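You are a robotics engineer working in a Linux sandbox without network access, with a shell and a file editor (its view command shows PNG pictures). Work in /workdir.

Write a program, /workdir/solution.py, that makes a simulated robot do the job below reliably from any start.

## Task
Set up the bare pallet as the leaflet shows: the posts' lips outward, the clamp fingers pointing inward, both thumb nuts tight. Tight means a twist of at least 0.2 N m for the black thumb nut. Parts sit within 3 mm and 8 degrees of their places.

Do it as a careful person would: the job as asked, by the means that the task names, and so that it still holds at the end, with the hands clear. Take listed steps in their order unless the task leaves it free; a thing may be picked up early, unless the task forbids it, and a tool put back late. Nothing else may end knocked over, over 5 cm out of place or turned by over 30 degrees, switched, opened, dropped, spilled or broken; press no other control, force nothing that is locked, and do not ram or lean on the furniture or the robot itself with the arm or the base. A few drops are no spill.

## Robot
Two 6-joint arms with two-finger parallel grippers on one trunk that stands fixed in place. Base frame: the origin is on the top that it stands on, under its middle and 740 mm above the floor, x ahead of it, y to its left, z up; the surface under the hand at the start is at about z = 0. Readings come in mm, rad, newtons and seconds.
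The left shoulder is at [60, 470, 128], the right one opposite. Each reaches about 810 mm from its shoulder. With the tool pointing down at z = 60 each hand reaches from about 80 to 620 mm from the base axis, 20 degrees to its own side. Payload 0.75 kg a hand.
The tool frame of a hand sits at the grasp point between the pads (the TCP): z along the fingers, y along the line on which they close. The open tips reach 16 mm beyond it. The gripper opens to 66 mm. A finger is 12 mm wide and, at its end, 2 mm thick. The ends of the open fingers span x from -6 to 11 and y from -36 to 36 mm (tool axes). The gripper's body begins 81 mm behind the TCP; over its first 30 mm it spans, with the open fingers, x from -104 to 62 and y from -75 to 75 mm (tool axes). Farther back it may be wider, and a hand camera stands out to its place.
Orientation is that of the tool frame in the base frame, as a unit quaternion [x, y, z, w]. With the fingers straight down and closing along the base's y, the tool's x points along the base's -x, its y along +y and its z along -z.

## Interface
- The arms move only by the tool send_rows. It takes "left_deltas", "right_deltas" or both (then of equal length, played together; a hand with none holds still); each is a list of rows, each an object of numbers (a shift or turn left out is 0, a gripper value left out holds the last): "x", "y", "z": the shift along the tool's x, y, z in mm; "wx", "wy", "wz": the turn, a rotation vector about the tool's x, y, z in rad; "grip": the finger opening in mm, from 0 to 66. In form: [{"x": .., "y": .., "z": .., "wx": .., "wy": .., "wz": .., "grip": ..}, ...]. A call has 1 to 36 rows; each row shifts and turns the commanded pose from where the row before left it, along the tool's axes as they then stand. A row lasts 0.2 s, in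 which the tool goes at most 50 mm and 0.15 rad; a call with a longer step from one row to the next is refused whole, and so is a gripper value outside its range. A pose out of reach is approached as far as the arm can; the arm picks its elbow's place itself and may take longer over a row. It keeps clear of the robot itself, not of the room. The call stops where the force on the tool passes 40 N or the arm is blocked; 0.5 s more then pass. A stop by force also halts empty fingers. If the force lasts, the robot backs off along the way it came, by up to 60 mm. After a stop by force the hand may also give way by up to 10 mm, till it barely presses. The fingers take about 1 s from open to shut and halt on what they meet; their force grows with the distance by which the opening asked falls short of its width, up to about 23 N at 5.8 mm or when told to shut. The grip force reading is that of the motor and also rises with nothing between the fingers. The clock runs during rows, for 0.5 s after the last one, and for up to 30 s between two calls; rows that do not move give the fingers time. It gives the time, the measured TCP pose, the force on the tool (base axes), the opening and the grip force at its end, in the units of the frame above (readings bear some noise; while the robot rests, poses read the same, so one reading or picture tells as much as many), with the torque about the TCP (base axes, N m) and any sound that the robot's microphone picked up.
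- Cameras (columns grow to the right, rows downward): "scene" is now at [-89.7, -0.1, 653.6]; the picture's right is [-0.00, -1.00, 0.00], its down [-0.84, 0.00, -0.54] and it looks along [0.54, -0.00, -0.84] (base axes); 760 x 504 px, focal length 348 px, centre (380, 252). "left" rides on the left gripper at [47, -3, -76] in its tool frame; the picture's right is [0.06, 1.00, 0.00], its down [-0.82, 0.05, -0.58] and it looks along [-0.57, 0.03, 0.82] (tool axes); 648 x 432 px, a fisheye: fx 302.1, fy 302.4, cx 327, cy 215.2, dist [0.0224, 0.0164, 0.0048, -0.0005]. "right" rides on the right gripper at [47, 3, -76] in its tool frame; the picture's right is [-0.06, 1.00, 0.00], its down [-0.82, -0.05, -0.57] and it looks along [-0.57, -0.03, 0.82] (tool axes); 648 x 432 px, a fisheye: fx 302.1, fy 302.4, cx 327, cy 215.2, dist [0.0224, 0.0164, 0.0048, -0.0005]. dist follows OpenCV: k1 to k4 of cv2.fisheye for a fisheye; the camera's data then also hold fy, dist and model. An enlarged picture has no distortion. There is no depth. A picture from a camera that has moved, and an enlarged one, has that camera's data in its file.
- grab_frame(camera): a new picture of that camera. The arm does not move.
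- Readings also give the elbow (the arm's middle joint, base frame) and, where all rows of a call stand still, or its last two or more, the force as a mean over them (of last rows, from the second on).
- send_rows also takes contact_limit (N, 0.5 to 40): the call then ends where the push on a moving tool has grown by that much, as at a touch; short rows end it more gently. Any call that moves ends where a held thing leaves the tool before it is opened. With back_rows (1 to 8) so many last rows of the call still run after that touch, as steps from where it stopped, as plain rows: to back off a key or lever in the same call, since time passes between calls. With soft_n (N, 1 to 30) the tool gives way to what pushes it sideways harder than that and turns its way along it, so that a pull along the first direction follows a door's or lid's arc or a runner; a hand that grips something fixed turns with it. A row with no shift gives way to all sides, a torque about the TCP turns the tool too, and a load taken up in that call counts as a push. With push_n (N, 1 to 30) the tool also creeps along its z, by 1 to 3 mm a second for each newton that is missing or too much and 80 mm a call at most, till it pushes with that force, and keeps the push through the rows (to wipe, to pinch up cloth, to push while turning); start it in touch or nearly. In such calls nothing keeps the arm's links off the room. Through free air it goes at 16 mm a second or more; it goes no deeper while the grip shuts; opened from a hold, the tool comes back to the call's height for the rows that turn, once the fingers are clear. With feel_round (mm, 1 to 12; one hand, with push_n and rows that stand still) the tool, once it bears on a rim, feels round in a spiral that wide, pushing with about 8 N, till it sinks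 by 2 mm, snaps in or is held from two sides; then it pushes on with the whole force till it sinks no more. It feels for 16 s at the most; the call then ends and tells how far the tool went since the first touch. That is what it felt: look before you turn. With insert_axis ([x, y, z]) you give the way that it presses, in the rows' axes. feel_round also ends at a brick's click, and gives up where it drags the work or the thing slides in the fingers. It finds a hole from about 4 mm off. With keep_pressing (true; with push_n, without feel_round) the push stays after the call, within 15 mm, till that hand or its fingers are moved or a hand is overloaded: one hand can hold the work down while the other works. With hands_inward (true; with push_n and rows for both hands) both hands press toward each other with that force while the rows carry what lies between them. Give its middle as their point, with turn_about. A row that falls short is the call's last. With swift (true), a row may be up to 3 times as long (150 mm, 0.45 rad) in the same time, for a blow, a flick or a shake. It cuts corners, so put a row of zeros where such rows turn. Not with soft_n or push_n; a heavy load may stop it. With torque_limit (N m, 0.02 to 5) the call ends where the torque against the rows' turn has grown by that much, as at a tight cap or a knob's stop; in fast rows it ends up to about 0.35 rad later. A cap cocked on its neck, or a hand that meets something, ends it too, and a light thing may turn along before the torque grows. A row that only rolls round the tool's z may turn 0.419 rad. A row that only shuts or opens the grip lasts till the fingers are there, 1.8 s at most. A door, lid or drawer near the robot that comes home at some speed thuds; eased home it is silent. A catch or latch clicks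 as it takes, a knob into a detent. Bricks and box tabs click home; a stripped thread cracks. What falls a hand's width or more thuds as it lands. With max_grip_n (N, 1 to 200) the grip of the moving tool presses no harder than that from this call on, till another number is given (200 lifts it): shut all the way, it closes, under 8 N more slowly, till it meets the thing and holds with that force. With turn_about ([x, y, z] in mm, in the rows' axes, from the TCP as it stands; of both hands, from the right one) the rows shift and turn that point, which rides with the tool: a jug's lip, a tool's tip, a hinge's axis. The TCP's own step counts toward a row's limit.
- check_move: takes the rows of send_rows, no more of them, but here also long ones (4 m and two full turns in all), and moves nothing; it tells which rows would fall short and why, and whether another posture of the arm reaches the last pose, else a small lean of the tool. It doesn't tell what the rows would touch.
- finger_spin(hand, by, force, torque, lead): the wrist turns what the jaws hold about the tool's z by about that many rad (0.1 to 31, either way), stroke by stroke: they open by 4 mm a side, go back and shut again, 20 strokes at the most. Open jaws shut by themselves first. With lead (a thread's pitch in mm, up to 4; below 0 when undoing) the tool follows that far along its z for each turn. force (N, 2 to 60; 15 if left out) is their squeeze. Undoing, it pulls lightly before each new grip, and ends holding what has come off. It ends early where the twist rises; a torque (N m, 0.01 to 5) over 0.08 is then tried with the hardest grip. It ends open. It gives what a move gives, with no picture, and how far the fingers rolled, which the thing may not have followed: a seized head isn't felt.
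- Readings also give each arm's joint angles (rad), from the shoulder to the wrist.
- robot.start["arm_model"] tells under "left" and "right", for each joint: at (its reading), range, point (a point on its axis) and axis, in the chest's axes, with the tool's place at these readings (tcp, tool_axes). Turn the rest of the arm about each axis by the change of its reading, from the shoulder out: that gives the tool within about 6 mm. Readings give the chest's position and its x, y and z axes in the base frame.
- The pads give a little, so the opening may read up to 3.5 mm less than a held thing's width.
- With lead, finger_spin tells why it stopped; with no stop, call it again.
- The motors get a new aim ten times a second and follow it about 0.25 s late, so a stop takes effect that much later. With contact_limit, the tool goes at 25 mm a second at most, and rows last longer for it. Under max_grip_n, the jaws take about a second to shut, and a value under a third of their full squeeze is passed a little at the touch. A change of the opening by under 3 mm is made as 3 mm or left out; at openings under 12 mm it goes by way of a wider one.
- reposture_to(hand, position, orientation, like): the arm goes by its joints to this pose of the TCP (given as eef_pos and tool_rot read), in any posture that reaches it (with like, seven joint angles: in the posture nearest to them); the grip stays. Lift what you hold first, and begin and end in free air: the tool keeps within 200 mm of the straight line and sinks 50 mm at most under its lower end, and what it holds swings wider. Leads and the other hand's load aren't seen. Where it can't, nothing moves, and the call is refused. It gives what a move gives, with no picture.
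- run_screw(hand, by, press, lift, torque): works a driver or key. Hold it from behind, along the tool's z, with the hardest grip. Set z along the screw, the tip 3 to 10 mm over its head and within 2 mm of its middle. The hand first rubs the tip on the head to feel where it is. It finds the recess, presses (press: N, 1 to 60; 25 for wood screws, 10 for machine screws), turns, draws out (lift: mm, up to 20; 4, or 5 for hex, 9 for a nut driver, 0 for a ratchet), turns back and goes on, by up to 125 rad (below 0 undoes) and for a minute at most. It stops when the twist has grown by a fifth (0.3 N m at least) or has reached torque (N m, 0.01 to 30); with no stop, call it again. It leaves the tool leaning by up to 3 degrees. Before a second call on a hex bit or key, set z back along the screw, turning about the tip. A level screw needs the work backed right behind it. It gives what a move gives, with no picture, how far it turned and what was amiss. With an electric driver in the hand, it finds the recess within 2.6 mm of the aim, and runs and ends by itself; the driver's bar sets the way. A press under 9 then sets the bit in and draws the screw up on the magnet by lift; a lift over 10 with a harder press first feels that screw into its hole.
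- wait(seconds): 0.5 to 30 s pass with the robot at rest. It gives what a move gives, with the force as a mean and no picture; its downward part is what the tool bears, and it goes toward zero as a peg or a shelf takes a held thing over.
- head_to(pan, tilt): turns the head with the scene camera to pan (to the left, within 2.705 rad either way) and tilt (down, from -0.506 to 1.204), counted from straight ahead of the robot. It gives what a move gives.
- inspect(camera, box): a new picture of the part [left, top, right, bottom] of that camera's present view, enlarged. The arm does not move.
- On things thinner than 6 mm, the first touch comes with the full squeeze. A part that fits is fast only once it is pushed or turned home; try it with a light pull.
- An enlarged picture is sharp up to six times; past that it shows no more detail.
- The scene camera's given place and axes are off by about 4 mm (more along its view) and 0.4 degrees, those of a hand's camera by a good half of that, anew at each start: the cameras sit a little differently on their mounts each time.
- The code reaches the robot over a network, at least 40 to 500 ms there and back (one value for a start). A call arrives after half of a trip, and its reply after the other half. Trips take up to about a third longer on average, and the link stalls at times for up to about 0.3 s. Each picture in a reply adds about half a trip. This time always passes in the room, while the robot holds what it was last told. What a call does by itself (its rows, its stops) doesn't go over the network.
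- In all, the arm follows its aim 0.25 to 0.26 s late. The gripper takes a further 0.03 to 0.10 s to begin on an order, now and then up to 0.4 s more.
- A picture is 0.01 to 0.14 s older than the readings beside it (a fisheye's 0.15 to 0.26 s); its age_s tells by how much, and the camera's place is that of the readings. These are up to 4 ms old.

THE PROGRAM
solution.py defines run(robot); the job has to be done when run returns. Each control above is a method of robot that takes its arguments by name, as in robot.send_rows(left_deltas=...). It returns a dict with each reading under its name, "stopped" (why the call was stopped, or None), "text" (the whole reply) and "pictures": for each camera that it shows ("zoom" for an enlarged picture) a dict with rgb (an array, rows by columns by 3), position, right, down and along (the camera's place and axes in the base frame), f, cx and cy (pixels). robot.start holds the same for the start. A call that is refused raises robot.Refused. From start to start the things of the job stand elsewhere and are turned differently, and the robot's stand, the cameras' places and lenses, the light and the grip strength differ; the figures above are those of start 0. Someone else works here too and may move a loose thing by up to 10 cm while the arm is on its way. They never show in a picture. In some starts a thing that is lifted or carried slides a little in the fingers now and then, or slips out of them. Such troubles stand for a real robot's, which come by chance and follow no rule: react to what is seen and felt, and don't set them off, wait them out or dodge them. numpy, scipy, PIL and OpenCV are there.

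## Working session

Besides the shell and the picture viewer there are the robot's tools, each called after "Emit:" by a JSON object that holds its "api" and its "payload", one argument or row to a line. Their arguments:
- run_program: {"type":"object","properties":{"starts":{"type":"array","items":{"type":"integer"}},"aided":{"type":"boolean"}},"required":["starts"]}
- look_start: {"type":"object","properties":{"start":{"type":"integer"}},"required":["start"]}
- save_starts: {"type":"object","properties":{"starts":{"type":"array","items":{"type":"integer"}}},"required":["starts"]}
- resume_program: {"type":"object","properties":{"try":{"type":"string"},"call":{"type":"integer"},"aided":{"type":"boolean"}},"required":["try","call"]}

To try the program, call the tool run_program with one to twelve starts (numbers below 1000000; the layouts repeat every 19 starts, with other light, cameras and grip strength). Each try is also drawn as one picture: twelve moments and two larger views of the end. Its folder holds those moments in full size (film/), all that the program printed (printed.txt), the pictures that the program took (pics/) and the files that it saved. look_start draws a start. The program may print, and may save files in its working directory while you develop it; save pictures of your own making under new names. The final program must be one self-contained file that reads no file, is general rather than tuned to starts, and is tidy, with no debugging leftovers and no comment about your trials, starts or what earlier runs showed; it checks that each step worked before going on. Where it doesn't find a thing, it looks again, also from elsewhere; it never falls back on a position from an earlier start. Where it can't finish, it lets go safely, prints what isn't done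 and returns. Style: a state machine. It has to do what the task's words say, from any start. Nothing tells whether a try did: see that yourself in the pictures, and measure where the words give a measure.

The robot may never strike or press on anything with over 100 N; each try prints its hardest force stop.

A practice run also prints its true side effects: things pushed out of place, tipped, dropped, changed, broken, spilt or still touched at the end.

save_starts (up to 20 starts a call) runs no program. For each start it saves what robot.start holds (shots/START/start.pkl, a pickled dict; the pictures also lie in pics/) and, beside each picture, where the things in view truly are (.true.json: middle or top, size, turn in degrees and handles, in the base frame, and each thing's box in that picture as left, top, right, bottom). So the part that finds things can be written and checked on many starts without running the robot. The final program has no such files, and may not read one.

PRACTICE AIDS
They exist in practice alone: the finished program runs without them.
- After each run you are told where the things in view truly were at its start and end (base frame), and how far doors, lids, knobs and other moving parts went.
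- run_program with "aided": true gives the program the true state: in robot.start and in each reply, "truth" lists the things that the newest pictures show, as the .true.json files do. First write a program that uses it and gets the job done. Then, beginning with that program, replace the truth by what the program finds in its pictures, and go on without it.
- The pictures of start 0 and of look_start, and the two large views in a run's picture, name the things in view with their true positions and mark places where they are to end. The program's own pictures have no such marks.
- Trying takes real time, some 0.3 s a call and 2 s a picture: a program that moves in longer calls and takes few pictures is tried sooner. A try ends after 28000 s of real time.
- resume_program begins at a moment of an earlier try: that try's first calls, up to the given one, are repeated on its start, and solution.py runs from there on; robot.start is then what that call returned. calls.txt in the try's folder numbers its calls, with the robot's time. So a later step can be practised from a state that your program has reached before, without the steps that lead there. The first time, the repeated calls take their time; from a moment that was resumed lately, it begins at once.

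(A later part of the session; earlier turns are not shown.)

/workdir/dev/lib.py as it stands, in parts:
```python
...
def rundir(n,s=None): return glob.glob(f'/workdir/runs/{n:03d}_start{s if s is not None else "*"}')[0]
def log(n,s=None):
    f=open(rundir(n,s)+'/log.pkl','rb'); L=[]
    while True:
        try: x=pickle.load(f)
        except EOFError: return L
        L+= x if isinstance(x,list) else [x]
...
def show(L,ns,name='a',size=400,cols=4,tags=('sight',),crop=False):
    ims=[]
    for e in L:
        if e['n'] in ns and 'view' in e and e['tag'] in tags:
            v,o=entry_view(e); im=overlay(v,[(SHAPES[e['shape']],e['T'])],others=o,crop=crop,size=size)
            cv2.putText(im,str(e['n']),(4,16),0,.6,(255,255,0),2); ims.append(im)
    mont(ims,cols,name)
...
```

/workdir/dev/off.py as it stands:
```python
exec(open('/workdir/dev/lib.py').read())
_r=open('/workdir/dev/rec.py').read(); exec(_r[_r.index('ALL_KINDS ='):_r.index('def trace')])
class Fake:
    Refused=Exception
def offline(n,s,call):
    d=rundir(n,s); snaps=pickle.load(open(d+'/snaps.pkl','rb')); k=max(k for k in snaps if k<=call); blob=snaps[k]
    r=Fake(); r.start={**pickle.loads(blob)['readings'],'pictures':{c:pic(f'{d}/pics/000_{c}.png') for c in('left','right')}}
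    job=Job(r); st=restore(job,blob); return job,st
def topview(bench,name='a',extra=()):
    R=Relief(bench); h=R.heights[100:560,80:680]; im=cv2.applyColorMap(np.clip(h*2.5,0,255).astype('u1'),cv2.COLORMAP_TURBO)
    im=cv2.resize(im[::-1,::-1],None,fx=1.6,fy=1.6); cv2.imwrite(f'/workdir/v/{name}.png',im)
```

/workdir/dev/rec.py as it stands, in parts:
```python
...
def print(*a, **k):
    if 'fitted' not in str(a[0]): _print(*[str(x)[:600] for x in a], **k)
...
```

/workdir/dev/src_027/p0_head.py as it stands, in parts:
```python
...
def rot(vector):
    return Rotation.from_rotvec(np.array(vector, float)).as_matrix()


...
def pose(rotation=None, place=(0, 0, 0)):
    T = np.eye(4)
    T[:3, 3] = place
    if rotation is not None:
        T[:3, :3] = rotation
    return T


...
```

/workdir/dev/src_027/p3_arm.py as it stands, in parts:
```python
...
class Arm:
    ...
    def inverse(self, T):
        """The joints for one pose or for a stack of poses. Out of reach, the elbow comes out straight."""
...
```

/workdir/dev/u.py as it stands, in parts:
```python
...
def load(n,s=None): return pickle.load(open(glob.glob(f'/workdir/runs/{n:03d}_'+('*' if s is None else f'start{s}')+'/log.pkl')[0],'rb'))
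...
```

View /workdir/v/b.png

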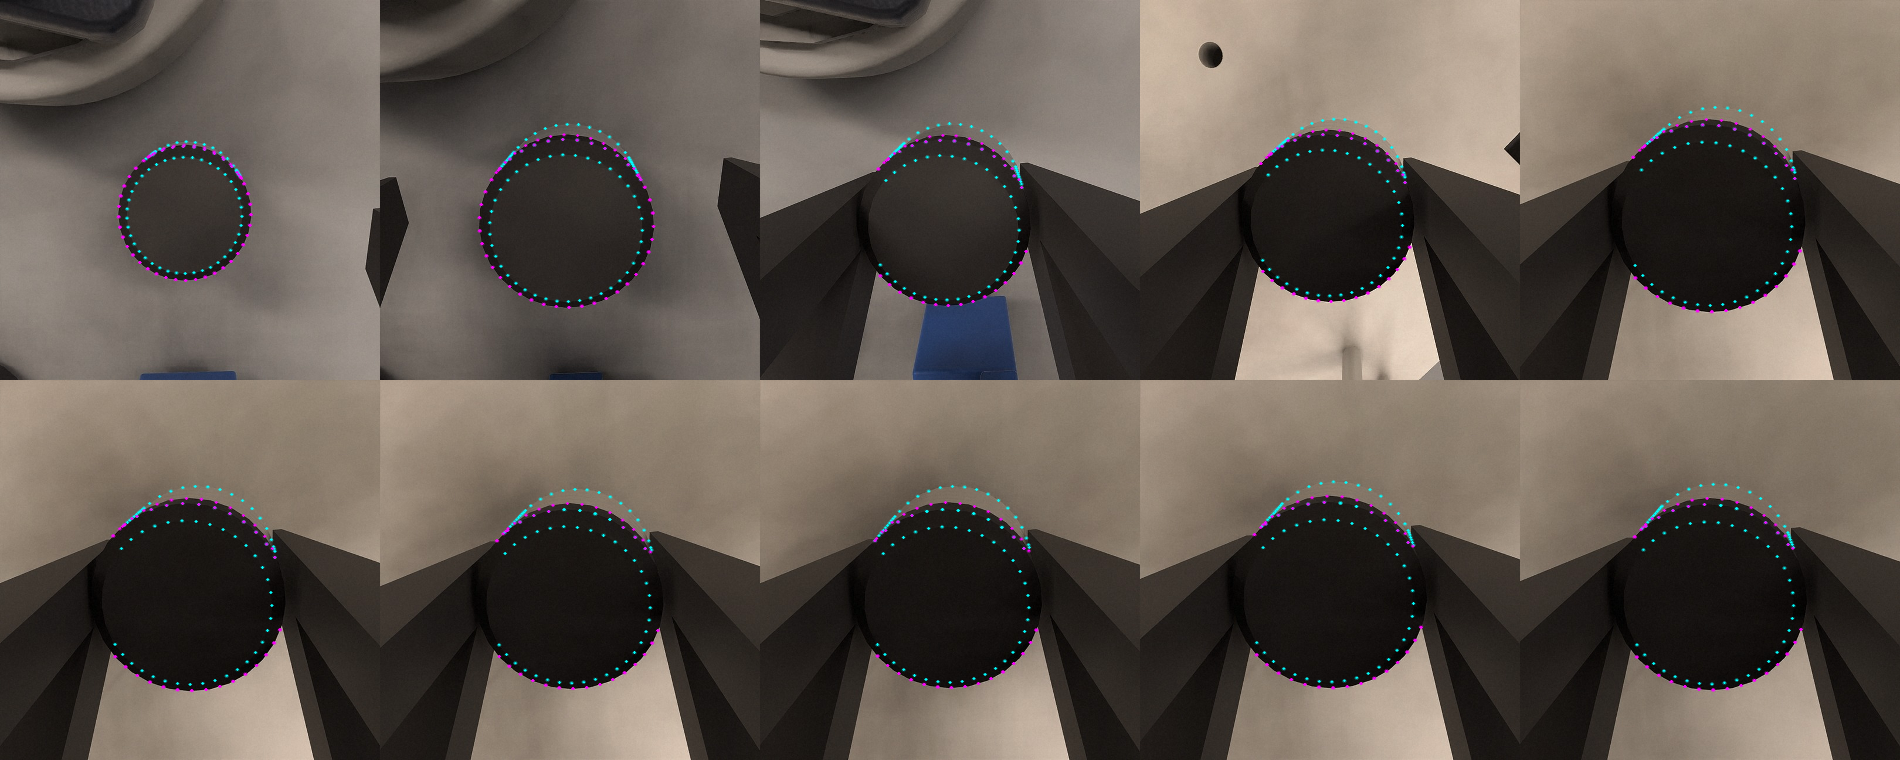

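```bash
cd /workdir/dev; cat h2.py; python3 h2.py 27 61 489 496 right | cut -c1-200; python3 - <<'EOF'
from lib import *
L=log(27,61)
for e in L:
    if 476<=e['n']<=541 and e['tag'] in('sight','survey','grip','TROUBLE'):
        print(e['line'][:50],[(t['centre'],t['yaw']) for t in e['truth'] if 'clamp' in t['name'] and t['centre'][0]>550])
show(L,(476,478,492,494,519),'a',cols=5,size=380)
EOF
```

```text
exec(open('/workdir/dev/lib.py').read())
import sys
d=rundir(int(sys.argv[1]),int(sys.argv[2])); a,b=int(sys.argv[3]),int(sys.argv[4]); side=sys.argv[5]
st,R=pickle.load(open(d+'/replies.pkl','rb'))
np.set_printoptions(precision=1)
for i in range(a-1,b):
    name,k,r=R[i]
    if name in('grab_frame','inspect'): continue
    rows=k.get(side+'_deltas') or []
    q=np.array(r[side+'_joint angles'])[[0,1,3,4,5,6]]
    what='grip' if len(rows)==1 else 'roll' if rows and set(rows[0])=={'wz'} else name
    print(i+1,what,len(rows),np.round(r[side+'_eef_pos'],1),np.round(q,3).tolist(),r[side+'_opening'],r[side+'_contact_force'])
490 send_rows 36 [ 611.  -150.3   86.5] [0.567, 0.857, 0.74, -0.145, 1.182, -2.609] 55.9 [-5.6, -4.1, 0.3]
491 send_rows 14 [ 613.8 -156.6   81.7] [0.559, 0.857, 0.756, -0.155, 1.168, -2.618] 55.9 [2.6, 2.1, -0.8]
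493 send_rows 24 [ 617.6 -156.9   22.7] [0.56, 0.873, 0.942, -0.199, 0.922, -2.552] 55.9 [1.5, 0.6, -0.4]
495 reposture_to 0 [ 616.8 -157.1   17.9] [0.562, 0.88, 0.942, -0.199, 0.922, -2.552] 55.9 [0.1, -0.8, 0.9]
496 send_rows 11 [ 614.  -158.5   67.9] [0.56, 0.84, 0.843, -0.175, 1.082, -2.597] 55.9 [0.5, 0.0, -2.1]
476 1123 sight 0.94 [-0.4 -0.6 -0.4 -0.4  0.  -0.  [([630.0, -155.0, 6.0], 59.0)]
478 1130 sight 0.82 [ 0.3  0.1 -0.3 -0.2 -0.3 -0.3 [([630.0, -155.0, 6.0], 59.0)]
479 1133 grip 20.9 32.8 [([629.0, -153.0, 6.0], 94.0)]
489 1144 survey True [390.8  47.7] -89.47 missing  [([629.0, -153.0, 6.0], 94.0)]
492 1163 sight 0.86 [-0.5  0.1  0.6  0.1 -1.1  0.2 [([629.0, -153.0, 6.0], 94.0)]
494 1169 sight 0.00 [ 0.  0.  0.  0. -0. -0.] [([687.0, -105.0, 6.0], 96.0)]
494 1169 TROUBLE the clamp finger is not between t [([687.0, -105.0, 6.0], 96.0)]
504 1184 survey True [390.8  47.7] -89.47 missing  [([687.0, -105.0, 6.0], 96.0)]
516 1220 survey True [390.8  47.7] -89.47 missing  [([695.0, -112.0, 6.0], 104.0)]
519 1238 sight 0.85 [-0.8 -0.9  0.4  0.  -0.1  0.1 [([695.0, -112.0, 6.0], 104.0)]
521 1245 sight 0.82 [ 1.   0.4 -1.   0.2 -0.3  0.  [([695.0, -112.0, 6.0], 104.0)]
522 1247 grip 20.9 32.9 [([696.0, -113.0, 6.0], 103.0)]
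524 1250 sight 0.78 [-0.3 -0.1  0.3  0.1 -0.1  0.5 [([697.0, -114.0, 51.0], 102.0)]
527 1266 sight 0.78 [ 1.3  0.1  1.5 -0.1  3.5 -0.2 []
530 1274 sight 0.71 [ 0.2  0.1 -0.7 -0.1 -0.3  0.1 []
541 1290 survey True [390.8  47.7] -89.47 missing  []
```

View /workdir/v/a.png

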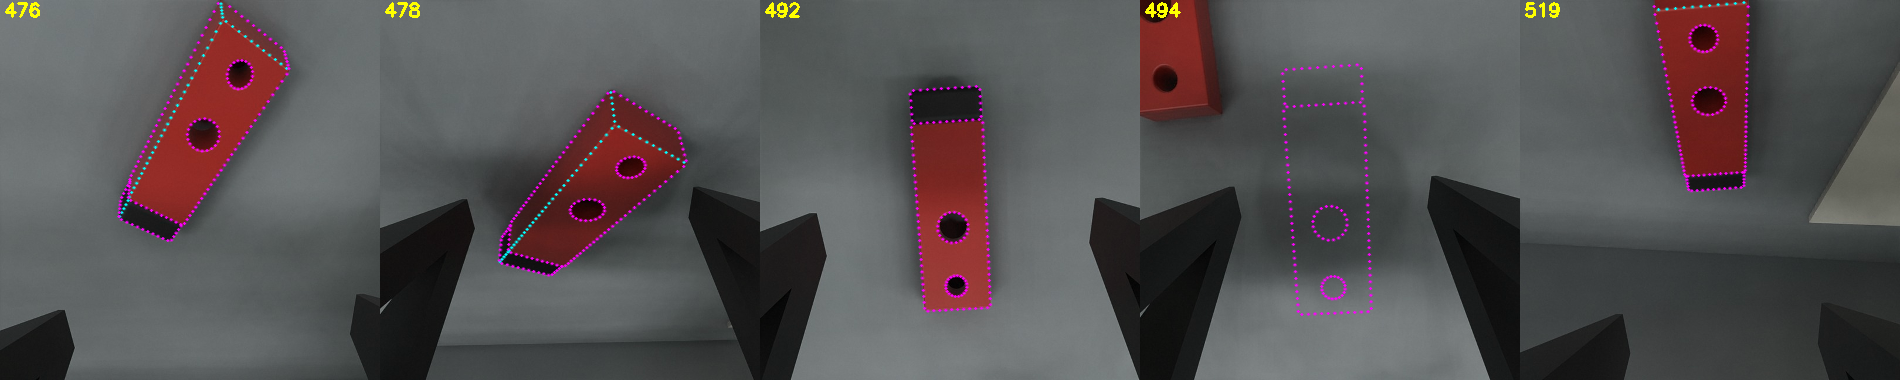

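```bash
cd /workdir/runs; for s in 70 71; do echo == $s; grep -E " (nut|centre|stroke|tighten|TROUBLE) " 027_start$s/trace.txt | grep -v "==\|plan" | cut -c1-170 | tail -n +1 | awk 'NR<75'; done
```

```text
== 70
376 645 TROUBLE stopped in row 5 (left hand): the held thing left the tool; the commanded pose is now the measured one
582 1037 nut left [333.4  46.4 112. ] lean 0.0
588 1056 centre [ 0.1 -2.  -0.2]
590 1060 centre [-0.2  1.7 -1.2]
592 1065 centre [-0.3 -1.9  2.2]
594 1069 centre [-0.2  1.   1.7]
597 1077 stroke [-0.97  0.68  1.79] -2.69 [-0.24, 0.05, 0.03] [0.0, 1.7, 0.4] 26.5 True
601 1087 stroke [-0.86  0.68  0.67] -2.69 [-0.26, -0.02, 0.05] [0.0, -1.1, -0.4] 26.2 True
605 1094 centre [ 1.5  0.2 -1.8]
607 1098 centre [-1.1  0.2 -1.3]
610 1106 stroke [-1.43  0.74 -1.62] -2.70 [-0.07, -0.02, 0.05] [1.3, -1.5, -0.4] 25.9 True
614 1117 stroke [-0.33  0.44 -0.85] -2.69 [-0.28, 0.01, 0.07] [1.2, -2.4, -1.6] 26.2 True
618 1124 centre [ 0.5  0.2 -1.2]
621 1132 stroke [-0.4   0.46 -0.6 ] -2.69 [-0.13, 0.03, 0.05] [2.9, -4.9, 0.4] 26.5 True
625 1142 stroke [-1.1   0.55  0.47] -2.69 [-0.17, -0.04, 0.01] [-0.8, 0.2, -2.8] 25.9 True
629 1152 stroke [-0.71  0.25  2.83] -2.67 [0.1, -0.01, 0.16] [1.4, -2.6, 0.1] 25.9 True
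633 1159 stroke [ 0.03 -0.23  3.93] 2.59 [0.02, -0.1, -0.08] [0.6, 0.2, 0.1] 25.7 False
637 1168 centre [0.4 0.9 0.2]
638 1168 nut height 0.6
654 1187 tighten -0.01 [0.   0.15 0.2  0.23 0.25 0.29 0.32 0.38 0.41] 26.2 29.3 [-0.09  0.03  1.54]
690 1245 nut left [452.6  47.2 112. ] lean 5.5
695 1264 centre [-0.2  1.   5.1]
697 1268 centre [-1.1 -0.6 -3.6]
699 1273 centre [-0.5  0.7 -1.7]
702 1282 stroke [ 0.1  -0.07  1.43] -2.69 [-0.09, 0.13, 0.0] [2.9, -3.9, 4.7] 25.9 True
706 1292 stroke [-0.7   0.63  2.91] -2.69 [-0.26, 0.04, 0.01] [-5.3, 6.9, -0.7] 26.5 True
710 1299 centre [ 0.8 -1.   0.8]
712 1304 centre [ 0.5 -0.4 -2.9]
714 1308 centre [-0.8  0.1  8. ]
716 1312 centre [ 0.8 -0.9 -8.6]
718 1316 centre [-0.5  3.1  1.9]
720 1321 centre [-1.1 -1.4 -3.5]
720 1321 TROUBLE the hand does not come to rest at the thumb nut
729 1329 nut left [452.6  47.1 109.8] lean 5.5
733 1342 centre [0.5 0.7 2.1]
735 1346 centre [-1.1  1.5 -3.1]
737 1351 centre [ 0.9 -1.1  8.3]
739 1355 centre [ 0.  -0.5 -7.6]
741 1359 centre [1.  0.  4.2]
743 1364 centre [ 0.1 -0.1 -3.1]
743 1364 TROUBLE the hand does not come to rest at the thumb nut
752 1372 nut left [452.6  47.1 109.8] lean 5.5
756 1385 centre [-1.5  0.6 -9.2]
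758 1390 centre [ 0.1 -1.4  5.4]
760 1394 centre [ 1.   0.1 -5.2]
762 1398 centre [1.7 1.4 4.4]
764 1403 centre [-1.1  0.3 -0.7]
767 1411 stroke [-0.22  0.3   0.5 ] -2.69 [-0.01, 0.08, 0.02] [4.7, -5.0, 3.4] 25.9 True
771 1419 stroke [-10.45  -8.82   8.36] 2.02 [-0.07, 0.02, -0.02] [1.1, -0.1, 0.0] 0.0 False
775 1428 centre [-1.6  0.2 -2.2]
777 1432 centre [ 1.6 -1.4 -0.3]
779 1436 centre [-0.   1.   2.6]
781 1440 centre [-0.2 -0.3 -3.3]
783 1445 centre [0.1 1.  1.3]
784 1445 nut height 5.0
787 1453 stroke [-1.2   0.56  0.89] -2.69 [-0.02, 0.02, 0.04] [0.3, -1.2, -1.4] 25.9 True
791 1464 stroke [-1.8   0.76  2.27] -2.69 [-0.19, 0.04, 0.04] [-3.1, 3.3, 0.6] 25.9 True
795 1475 stroke [-1.9   0.65  3.74] -2.69 [-0.12, 0.04, 0.04] [-2.1, 1.4, -0.2] 25.9 True
799 1482 centre [-0.6 -0.5  4.6]
801 1486 centre [ 1.1  0.5 -6.9]
803 1490 centre [ 0.2 -1.3  4.3]
805 1495 centre [-1.2  0.8 -0.7]
808 1504 stroke [-0.63  0.16  2.27] -2.70 [-0.17, 0.15, 0.05] [4.7, -4.2, 0.5] 26.2 True
812 1510 stroke [0.1  2.5  0.57] 2.22 [-0.02, -0.1, -0.14] [-2.1, 1.9, 0.0] 26.5 False
816 1519 centre [-0.7  0.5 -2.5]
818 1523 centre [ 1.1 -0.2  5.5]
820 1527 centre [-0.9 -0.  -3.7]
822 1532 centre [ 0.3 -0.5 -0.9]
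823 1532 nut height 0.7
842 1554 tighten 0.01 [0.   0.15 0.2  0.25 0.31 0.29 0.32 0.39 0.35 0.29 0.29 0.22] 26.2 28.8 [-0.03 -0.27  1.26]
== 71
525 1114 nut left [329.   48.8 112. ] lean 0.0
531 1136 centre [ 0.1 -1.  -2.5]
533 1141 centre [-0.  -0.2  2.4]
535 1146 centre [-0.3  0.4 -0.2]
538 1156 stroke [ 0.37 -0.29  0.23] -2.70 [0.26, -0.02, 0.0] [1.2, -3.1, -0.2] 25.9 True
542 1167 stroke [ 0.48 -0.2   0.99] -2.69 [0.15, -0.09, 0.02] [2.5, -3.0, 0.2] 26.3 True
546 1178 stroke [-0.33  0.19  1.68] -2.69 [-0.03, -0.02, 0.04] [-0.8, 1.9, 0.2] 25.9 True
550 1189 stroke [ 0.08 -0.2   2.55] -2.69 [0.19, 0.02, 0.02] [1.3, -2.6, 0.3] 25.6 True
554 1201 stroke [-0.63  0.39  2.84] -2.70 [-0.16, -0.04, 0.04] [-0.7, -0.1, -0.3] 26.3 True
558 1212 stroke [-0.43  0.19  3.71] -2.69 [-0.04, -0.13, 0.01] [-0.2, 0.0, -0.5] 26.3 True
562 1220 centre [ 0.2 -1.1  0.8]
565 1230 stroke [ 0.84 -0.24 -0.6 ] -2.69 [-0.08, 0.25, 0.06] [2.2, -3.1, -0.3] 25.6 True
569 1238 stroke [-0.12 -0.82 -0.4 ] 2.22 [0.06, 0.03, -0.17] [1.1, -0.5, 0.7] 25.6 False
573 1247 centre [0.1 0.3 0.3]
574 1247 nut height 0.3
586 1266 tighten -0.01 [0.   0.21 0.23 0.31 0.13] 25.9 33.0 [-0.46  1.26  0.58]
589 1271 TROUBLE the thumb nut is not tight yet
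597 1278 nut left [329.   48.9 104.8] lean 0.0
601 1295 centre [-0.5 -0.5 -0.6]
604 1301 stroke [ 0.21  0.48 -0.16] 2.65 [-0.06, -0.05, -0.29] [-0.3, 1.2, 0.2] 25.6 False
608 1310 centre [-1.6  0.9 -1.7]
610 1316 centre [0.1 0.1 1.7]
611 1316 nut height 0.3
625 1338 tighten 0.00 [0.   0.21 0.36 0.4  0.33 0.32 0.26] 26.3 32.8 [ 1.03 -0.53  2.44]
667 1431 nut left [448.4  50.3 112. ] lean 4.5
672 1452 centre [ 0.3 -0.6 -1.3]
675 1461 stroke [-0.47  0.07 -2.23] -2.69 [0.09, 0.15, 0.06] [1.2, -1.7, 0.2] 25.9 True
679 1474 stroke [-0.87  0.36 -1.86] -2.69 [0.0, 0.07, 0.01] [-1.0, 0.1, -1.7] 26.6 True
683 1485 stroke [0.33 0.07 1.2 ] -2.69 [-0.04, 0.06, 0.04] [-0.1, 0.3, 0.5] 25.9 True
687 1494 centre [ 0.9 -0.3  3.3]
689 1499 centre [-1.6  1.4 -8.8]
691 1504 centre [ 0.4 -0.6  1.3]
694 1513 stroke [ 0.63 -0.32  3.18] -2.69 [-0.18, 0.12, -0.03] [3.9, -3.0, 0.7] 25.6 True
698 1522 centre [-0.1  0.2 -2. ]
701 1531 stroke [-0.59 -0.    1.26] -2.69 [-0.07, 0.14, 0.02] [2.8, -3.7, -0.1] 26.3 True
705 1542 stroke [-0.68  0.29  3.24] -2.69 [0.0, 0.17, 0.06] [3.8, -4.7, 3.7] 26.3 True
709 1551 centre [0.7 0.7 3.5]
711 1556 centre [-1.5 -0.9 -1.2]
713 1561 centre [0.6 0.9 0.6]
716 1570 stroke [-0.3   0.09  1.92] -2.54 [0.02, -0.16, -0.28] [-0.8, 2.2, 0.0] 25.9 False
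720 1580 centre [ 0.3 -0.3  5.6]
722 1585 centre [-1.5 -0.  -6.4]
724 1590 centre [ 0.4  0.5 -0.1]
725 1590 nut height 0.1
738 1611 tighten 0.00 [0.   0.28 0.36 0.27 0.26 0.22] 25.9 33.1 [ 0.54 -0.09  3.9 ]
```

```bash
cd /workdir/dev; cat > j3.py <<'EOF'
exec(open('/workdir/dev/off.py').read())
import sys
n,s,a,b,side=int(sys.argv[1]),int(sys.argv[2]),int(sys.argv[3]),int(sys.argv[4]),sys.argv[5]
job,_=offline(n,s,a); arm=job.rig.arms[side=='right']
st,R=pickle.load(open(rundir(n,s)+'/replies.pkl','rb'))
np.set_printoptions(precision=1)
def P(r): return pose(Rotation.from_quat(r[side+'_tool_rot']).as_matrix(),r[side+'_eef_pos'])
C=None; t0=0
for i,(name,k,r) in enumerate(R):
    if isinstance(r,str): continue
    rows=k.get(side+'_deltas')
    if name=='reposture_to' and k['hand']==side: C=pose(Rotation.from_quat(k['orientation']).as_matrix(),k['position'])
    elif rows and C is not None:
        for w in rows: C=C@pose(rot([w.get(x,0) for x in('wx','wy','wz')]),[w.get(x,0) for x in 'xyz'])
        if r['stopped'] or 'push_n' in k: C=P(r)
    if a<=i+1<=b and C is not None and (rows or name=='reposture_to'):
        q=np.array(r[side+'_joint angles'])[[0,1,3,4,5,6]]
        print(i+1,name[:4],len(rows or []),'dt %.1f'%(r['time_s']-t0),'cmd',C[:3,3],'meas-cmd',P(r)[:3,3]-C[:3,3],'q3 %.3f'%q[2],'dq',(arm.inverse(P(r))-arm.inverse(C))*1000,'dq(read)',(q-arm.inverse(C))[1:3]*1000, [l for l in r['text'].split('\n') if 'short' in l or 'reach' in l][:1])
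    t0=r['time_s']
EOF
python3 j3.py 27 70 721 830 left | cut -c1-230
```

```text
Traceback (most recent call last):
  File "/workdir/dev/j3.py", line 19, in <module>
    t0=r['time_s']
       ~^^^^^^^^^^
KeyError: 'time_s'
```

```bash
cd /workdir/dev; sed -i "s/    t0=r\['time_s'\]/    t0=r.get('time_s',t0)/" j3.py; python3 j3.py 27 70 721 830 left | cut -c1-230
```

```text
721 repo 0 dt 0.9 cmd [448.   44.7 107.2] meas-cmd [-0.5  0.5 -3.8] q3 0.731 dq [-0.1  2.7  7.4  0.5 -3.7 -0.1] dq(read) [4.8 2.2] []
722 send 6 dt 1.7 cmd [448.2  44.6 124.1] meas-cmd [-1.3  1.2 -9. ] q3 0.665 dq [  0.1   2.7  24.2   0.7 -11.8   0.4] dq(read) [ 7.7 17.3] []
723 send 23 dt 5.2 cmd [325.7 468.4 223.3] meas-cmd [ 1.5 -0.6 -4. ] q3 1.916 dq [ 2.8 15.  -0.  -1.  -0.5 -0.3] dq(read) [15.2 -1.5] []
730 send 36 dt 8.8 cmd [448.8  46.9 148.3] meas-cmd [ -1.5   0.4 -19.7] q3 0.602 dq [ 1.5 26.  15.3 -0.4 -3.9  4.9] dq(read) [29.4 10.7] []
732 send 20 dt 4.6 cmd [451.   45.4 130.1] meas-cmd [ -1.5   1.5 -17.3] q3 0.723 dq [ 0.8 24.5  9.6 -1.7  1.4  2.6] dq(read) [27.3  7.4] []
734 send 18 dt 4.3 cmd [450.7  44.7 128. ] meas-cmd [ -2.7   2.7 -20.5] q3 0.744 dq [ 0.4 22.7 23.3 -0.6 -3.2  2.6] dq(read) [21.4 25. ] []
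736 send 18 dt 4.3 cmd [451.7  43.3 131.1] meas-cmd [ -1.7   1.5 -12.2] q3 0.717 dq [ 0.3 11.6 17.4  0.3 -3.9  4.3] dq(read) [11.6 16.9] []
738 send 19 dt 4.5 cmd [451.   44.3 122.8] meas-cmd [ -2.    1.1 -19.7] q3 0.723 dq [ 1.7 23.9 18.8 -1.3 -7.9 -2.6] dq(read) [26.6 14.8] []
740 send 18 dt 4.3 cmd [450.8  45.  130.3] meas-cmd [ -0.8   1.1 -15.7] q3 0.705 dq [-0.2 27.4 -0.9 -0.1  7.2  2.7] dq(read) [29.5 -4.5] []
742 send 18 dt 4.3 cmd [449.9  44.9 126.1] meas-cmd [ -0.6   1.  -18.9] q3 0.742 dq [-0.5 26.8 11.   0.5 -5.7 -0.5] dq(read) [26.3 11.5] []
744 repo 0 dt 0.9 cmd [449.3  45.9 107.2] meas-cmd [-0.9  0.8 -4.5] q3 0.744 dq [ 0.8  6.1  3.  -1.8  2.4  0.9] dq(read) [6.5 2.4] []
745 send 6 dt 1.7 cmd [449.5  45.8 124.6] meas-cmd [ -2.   2. -10.] q3 0.689 dq [  0.4  -0.9  34.2  -0.5 -15.5  -1.1] dq(read) [ 1.4 28.3] []
746 send 23 dt 5.2 cmd [325.9 468.6 221.5] meas-cmd [ 1.   1.  -3.6] q3 1.922 dq [-3.  13.3  0.1 -0.9  0.9 -4.3] dq(read) [15.4 -1.9] []
753 send 36 dt 9.0 cmd [449.   46.8 148.9] meas-cmd [ -0.7   1.2 -12.3] q3 0.600 dq [-0.2 15.8 10.  -0.7  0.5 -1.6] dq(read) [20.7  0.4] []
755 send 21 dt 4.9 cmd [450.3  44.6 122.7] meas-cmd [ -2.7   1.9 -21.4] q3 0.740 dq [ 1.6 28.3 15.9 -0.8 -0.7  1.2] dq(read) [28.5 16.7] []
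757 send 19 dt 4.5 cmd [451.6  44.3 132. ] meas-cmd [ -2.5   0.3 -16.1] q3 0.712 dq [ 2.6 23.5  7.5  0.8  2.8  3.9] dq(read) [26.1  4.4] []
759 send 18 dt 4.3 cmd [451.7  45.6 126.5] meas-cmd [ -1.4   0.6 -21. ] q3 0.733 dq [ 1.1 28.7 14.5 -0.2 -8.   0.7] dq(read) [31.4 11.1] []
761 send 18 dt 4.3 cmd [450.6  45.6 131.6] meas-cmd [  0.3   1.9 -16.5] q3 0.728 dq [ -2.5  19.2  17.8  -0.3 -10.5  -3. ] dq(read) [22.4 13.9] []
763 send 18 dt 4.3 cmd [448.9  44.1 127.2] meas-cmd [ -1.    2.4 -17.2] q3 0.721 dq [-0.9 22.8 12.7 -1.8 -0.4  4.3] dq(read) [25.1 10. ] []
765 send 8 dt 2.3 cmd [448.9  44.1 127.2] meas-cmd [ -0.6   1.3 -18.9] q3 0.726 dq [ -1.1  21.7  20.8   1.2 -13.4  -3.1] dq(read) [25.1 15. ] []
766 send 1 dt 1.1 cmd [448.9  44.1 127.2] meas-cmd [  0.3   1.9 -18.8] q3 0.726 dq [ -2.3  23.3  17.5  -0.8 -11.2  -1.4] dq(read) [23.1 15. ] []
767 send 19 dt 5.2 cmd [448.9  44.1 127.2] meas-cmd [  0.7   1.8 -17.3] q3 0.731 dq [ -3.2  17.9  23.    0.6 -17.6   8.2] dq(read) [20.1 20. ] []
768 send 1 dt 1.1 cmd [448.9  44.1 127.2] meas-cmd [ -0.4   2.9 -15.5] q3 0.726 dq [-3.3 17.7 16.8  1.3 -4.   2.1] dq(read) [20.1 15. ] []
769 send 15 dt 3.7 cmd [448.9  44.1 127.2] meas-cmd [  0.7   0.8 -11.2] q3 0.712 dq [-1.6 19.7 -0.5 -0.7  0.2 -3.3] dq(read) [20.1  1. ] []
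770 send 1 dt 1.2 cmd [448.9  44.1 127.2] meas-cmd [  0.6  -0.5 -11.9] q3 0.716 dq [-0.3 19.6  2.3  0.6 -6.9 -4.9] dq(read) [20.1  5. ] []
771 send 19 dt 1.4 cmd [438.9  36.7 116.7] meas-cmd [0. 0. 0.] q3 0.716 dq [0. 0. 0. 0. 0. 0.] dq(read) [ 1.1 -0.8] []
772 send 7 dt 2.0 cmd [439.2  36.5 128.4] meas-cmd [ 0.  -0.3  3.7] q3 0.648 dq [ 0.8 -4.1 -4.3 -1.5  2.4  0.5] dq(read) [-2.1 -6.9] []
773 send 7 dt 2.0 cmd [439.2  36.5 128.4] meas-cmd [-0.6  0.6 -0.1] q3 0.656 dq [ 0.3 -1.7  3.2 -0.8  1.6  7.1] dq(read) [-0.1  1.1] []
774 send 21 dt 4.8 cmd [449.4  46.1 112.3] meas-cmd [-2.   0.2 -6.4] q3 0.737 dq [2.2 7.3 6.8 0.3 0.7 7.1] dq(read) [9.5 2.9] []
776 send 18 dt 4.2 cmd [451.1  45.9 114.6] meas-cmd [-0.4 -1.2 -6.6] q3 0.728 dq [ 1.1 11.6 -0.1  2.1 -4.2  5.4] dq(read) [12.9 -1.7] []
778 send 18 dt 4.3 cmd [449.5  47.4 114.9] meas-cmd [-0.7 -0.2 -4. ] q3 0.728 dq [ 0.3  7.5 -1.   2.5  1.9  1. ] dq(read) [11.7 -6.9] []
780 send 18 dt 4.3 cmd [449.6  46.4 112.4] meas-cmd [-0.7 -0.7 -7.5] q3 0.745 dq [ 1.7  8.6  8.4 -0.3 -9.   3.6] dq(read) [12.4  3.7] []
782 send 18 dt 4.3 cmd [449.8  46.7 115.7] meas-cmd [-0.6  0.6 -6.1] q3 0.731 dq [-0.9  7.4  5.9  2.8 -2.1  1.8] dq(read) [10.6  0.5] []
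785 send 8 dt 2.4 cmd [449.8  46.7 115.7] meas-cmd [-0.7  0.2 -7.2] q3 0.737 dq [ 0.2  8.7  7.2  1.2 -4.5  0.1] dq(read) [10.6  6.5] []
786 send 1 dt 1.2 cmd [449.8  46.7 115.7] meas-cmd [-1.  -0.  -7.1] q3 0.737 dq [ 0.9  8.4  7.4  1.1 -4.4  0.7] dq(read) [8.6 6.5] []
787 send 19 dt 4.7 cmd [449.8  46.7 115.7] meas-cmd [-1.1 -0.5 -5.9] q3 0.735 dq [ 1.4  5.1  9.7  1.8 -7.8 10.7] dq(read) [8.6 4.5] []
788 send 1 dt 1.0 cmd [449.8  46.7 115.7] meas-cmd [-1.  -0.5 -5.8] q3 0.735 dq [ 1.2  5.6  8.5  1.9 -7.   8.6] dq(read) [8.6 4.5] []
789 send 15 dt 3.5 cmd [449.8  46.7 115.7] meas-cmd [-1.   0.3 -6.6] q3 0.738 dq [ 1.1  7.5  7.3 -0.6 -3.1  1.7] dq(read) [6.6 7.5] []
790 send 1 dt 1.4 cmd [449.8  46.7 115.7] meas-cmd [-1.   0.3 -6.4] q3 0.738 dq [ 2.   5.6 10.3 -3.2 -5.7  5.4] dq(read) [6.6 7.5] []
791 send 19 dt 4.7 cmd [449.8  46.7 115.7] meas-cmd [-1.7 -0.3 -5.6] q3 0.731 dq [ 2.2  8.8  1.5  1.1  2.4 12.3] dq(read) [10.6  0.5] []
792 send 1 dt 1.2 cmd [449.8  46.7 115.7] meas-cmd [-1.5 -0.5 -5.1] q3 0.730 dq [ 1.5  9.2 -0.8  3.1  3.1  5.3] dq(read) [10.6 -0.5] []
793 send 15 dt 3.6 cmd [449.8  46.7 115.7] meas-cmd [-1.  -1.2 -5.5] q3 0.733 dq [ 1.8  8.9  1.4  2.7 -3.3 -3.8] dq(read) [8.6 2.5] []
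794 send 1 dt 1.1 cmd [449.8  46.7 115.7] meas-cmd [-0.6 -1.5 -5.3] q3 0.733 dq [ 2.7  7.5  3.5 -0.5 -7.6  4.4] dq(read) [8.6 2.5] []
795 send 19 dt 5.2 cmd [449.8  46.7 115.7] meas-cmd [-1.8 -0.4 -5.2] q3 0.742 dq [ 1.8  3.8  9.6  2.9 -4.8 14.7] dq(read) [ 3.6 11.5] []
796 send 1 dt 0.9 cmd [449.8  46.7 115.7] meas-cmd [-1.6 -0.3 -5. ] q3 0.740 dq [ 2.2  3.8  9.1  0.6 -4.7  5. ] dq(read) [3.6 9.5] []
797 send 8 dt 2.2 cmd [449.8  46.7 115.7] meas-cmd [-2.2  0.8 -7. ] q3 0.749 dq [  1.5  -0.5  23.6   1.  -11.8   1.1] dq(read) [ 3.6 18.5] []
798 send 18 dt 4.1 cmd [449.7  45.8 113. ] meas-cmd [-1.1 -0.2 -1.6] q3 0.745 dq [ 1.3 -0.1  5.3  1.1 -1.6  4.9] dq(read) [-1.1  6.6] []
800 send 18 dt 4.3 cmd [450.3  46.2 108.4] meas-cmd [-0.8  1.  -8.6] q3 0.745 dq [ -0.1   4.9  18.7   0.1 -12.1   4.8] dq(read) [ 8.4 13.1] []
802 send 18 dt 4.3 cmd [449.2  45.8 115.3] meas-cmd [ 0.1 -0.8 -4.1] q3 0.726 dq [ 0.5  4.5  5.4  1.1 -8.8 -0.6] dq(read) [ 8.8 -2.5] []
804 send 18 dt 4.3 cmd [449.   47.1 111. ] meas-cmd [-0.9 -0.2 -5. ] q3 0.750 dq [ 2.1  3.7  9.5 -2.  -7.2  6.1] dq(read) [4.6 8. ] []
806 send 8 dt 2.2 cmd [449.   47.1 111. ] meas-cmd [-1.4 -0.2 -3.8] q3 0.749 dq [ 1.7  2.4  7.8  1.1 -3.7 -1. ] dq(read) [3.6 7. ] []
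807 send 1 dt 1.2 cmd [449.   47.1 111. ] meas-cmd [-0.1 -0.6 -3.9] q3 0.754 dq [  1.1  -0.   13.2  -0.7 -14.5   5.7] dq(read) [ 1.6 12. ] []
808 send 20 dt 5.3 cmd [449.   47.1 111. ] meas-cmd [ 0.1 -1.2 -3.1] q3 0.744 dq [ 0.7  5.7 -0.2  1.7 -5.2  7.1] dq(read) [4.6 2. ] []
809 send 1 dt 1.0 cmd [449.   47.1 111. ] meas-cmd [-0.8 -0.4 -5.9] q3 0.752 dq [  1.6   2.8  14.4  -0.2 -12.8   2.1] dq(read) [ 4.6 10. ] []
810 send 15 dt 3.5 cmd [449.   47.1 111. ] meas-cmd [-1.3 -0.  -6.1] q3 0.756 dq [  1.3   1.6  17.    1.2 -12.   -6. ] dq(read) [ 3.6 14. ] []
811 send 1 dt 1.2 cmd [449.   47.1 111. ] meas-cmd [-0.6  0.5 -5.8] q3 0.756 dq [ 0.5  2.8 13.8 -1.  -9.7  0.6] dq(read) [ 3.6 14. ] []
812 send 19 dt 1.2 cmd [449.4  48.1 105.5] meas-cmd [0. 0. 0.] q3 0.754 dq [0. 0. 0. 0. 0. 0.] dq(read) [0.8 1. ] []
813 send 7 dt 1.9 cmd [449.7  47.8 118. ] meas-cmd [-0.3  0.3  3.7] q3 0.698 dq [-0.3 -9.2  5.1  1.2 -2.2 21.1] dq(read) [-6.3 -0.1] []
814 send 7 dt 2.0 cmd [449.7  47.8 118. ] meas-cmd [-0.7  0.8  2.5] q3 0.698 dq [-0.5 -6.   2.8  1.4  3.  29.2] dq(read) [-4.3 -0.1] []
815 send 19 dt 4.3 cmd [449.3  46.2 109. ] meas-cmd [-0.8  0.6 -6.3] q3 0.757 dq [ 0.2  3.9 13.1  0.3 -7.8 22.1] dq(read) [ 4.9 11.2] []
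817 send 18 dt 4.3 cmd [450.1  45.7 111.5] meas-cmd [ 0.1  0.4 -0.8] q3 0.721 dq [-2.4  4.2 -5.3  5.   5.7 20.5] dq(read) [  6.8 -10.8] []
819 send 18 dt 4.3 cmd [449.   45.9 106. ] meas-cmd [-0.9 -0.1 -4.7] q3 0.761 dq [ 1.1  4.   7.7  0.5 -5.6 25.5] dq(read) [4.9 5.3] []
821 send 18 dt 4.3 cmd [449.9  45.9 109.6] meas-cmd [-0.7 -0.4 -5.4] q3 0.752 dq [ -0.1  -1.3  20.4   4.2 -18.5  21.3] dq(read) [ 1.6 14.4] []
824 send 4 dt 1.6 cmd [449.9  45.9 109.6] meas-cmd [-0.5 -0.2 -1.9] q3 0.742 dq [-0.3  0.5  5.5  3.3 -4.4 17.7] dq(read) [1.6 4.4] []
825 send 3 dt 1.2 cmd [449.9  45.9 109.6] meas-cmd [-0.2 -0.  -1. ] q3 0.740 dq [ 0.6  0.4  2.6 -1.1 -2.  32.3] dq(read) [1.6 2.4] []
826 send 3 dt 1.1 cmd [449.9  45.9 109.6] meas-cmd [-0.4  0.1  0.8] q3 0.733 dq [ 0.5  1.1 -4.8 -0.2  6.  23.7] dq(read) [ 1.6 -4.6] []
827 send 3 dt 1.2 cmd [449.9  45.9 109.6] meas-cmd [ 0.1 -0.5 -0.7] q3 0.738 dq [-0.5 -1.5  5.4  2.8 -7.3 19.8] dq(read) [1.6 0.4] []
828 send 3 dt 1.1 cmd [449.9  45.9 109.6] meas-cmd [ 0.  -0.5 -0.8] q3 0.738 dq [-0.1 -2.3  7.3  2.1 -8.7 21.7] dq(read) [1.6 0.4] []
829 send 3 dt 1.2 cmd [449.9  45.9 109.6] meas-cmd [-0.1 -0.5 -0.9] q3 0.738 dq [-0.7 -2.8  8.4  4.2 -9.3 22.2] dq(read) [1.6 0.4] []
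830 send 3 dt 1.1 cmd [449.9  45.9 109.6] meas-cmd [-0.1 -0.2 -2.6] q3 0.745 dq [-0.1 -0.3  9.3  1.4 -9.3 21.6] dq(read) [1.6 7.4] []
```

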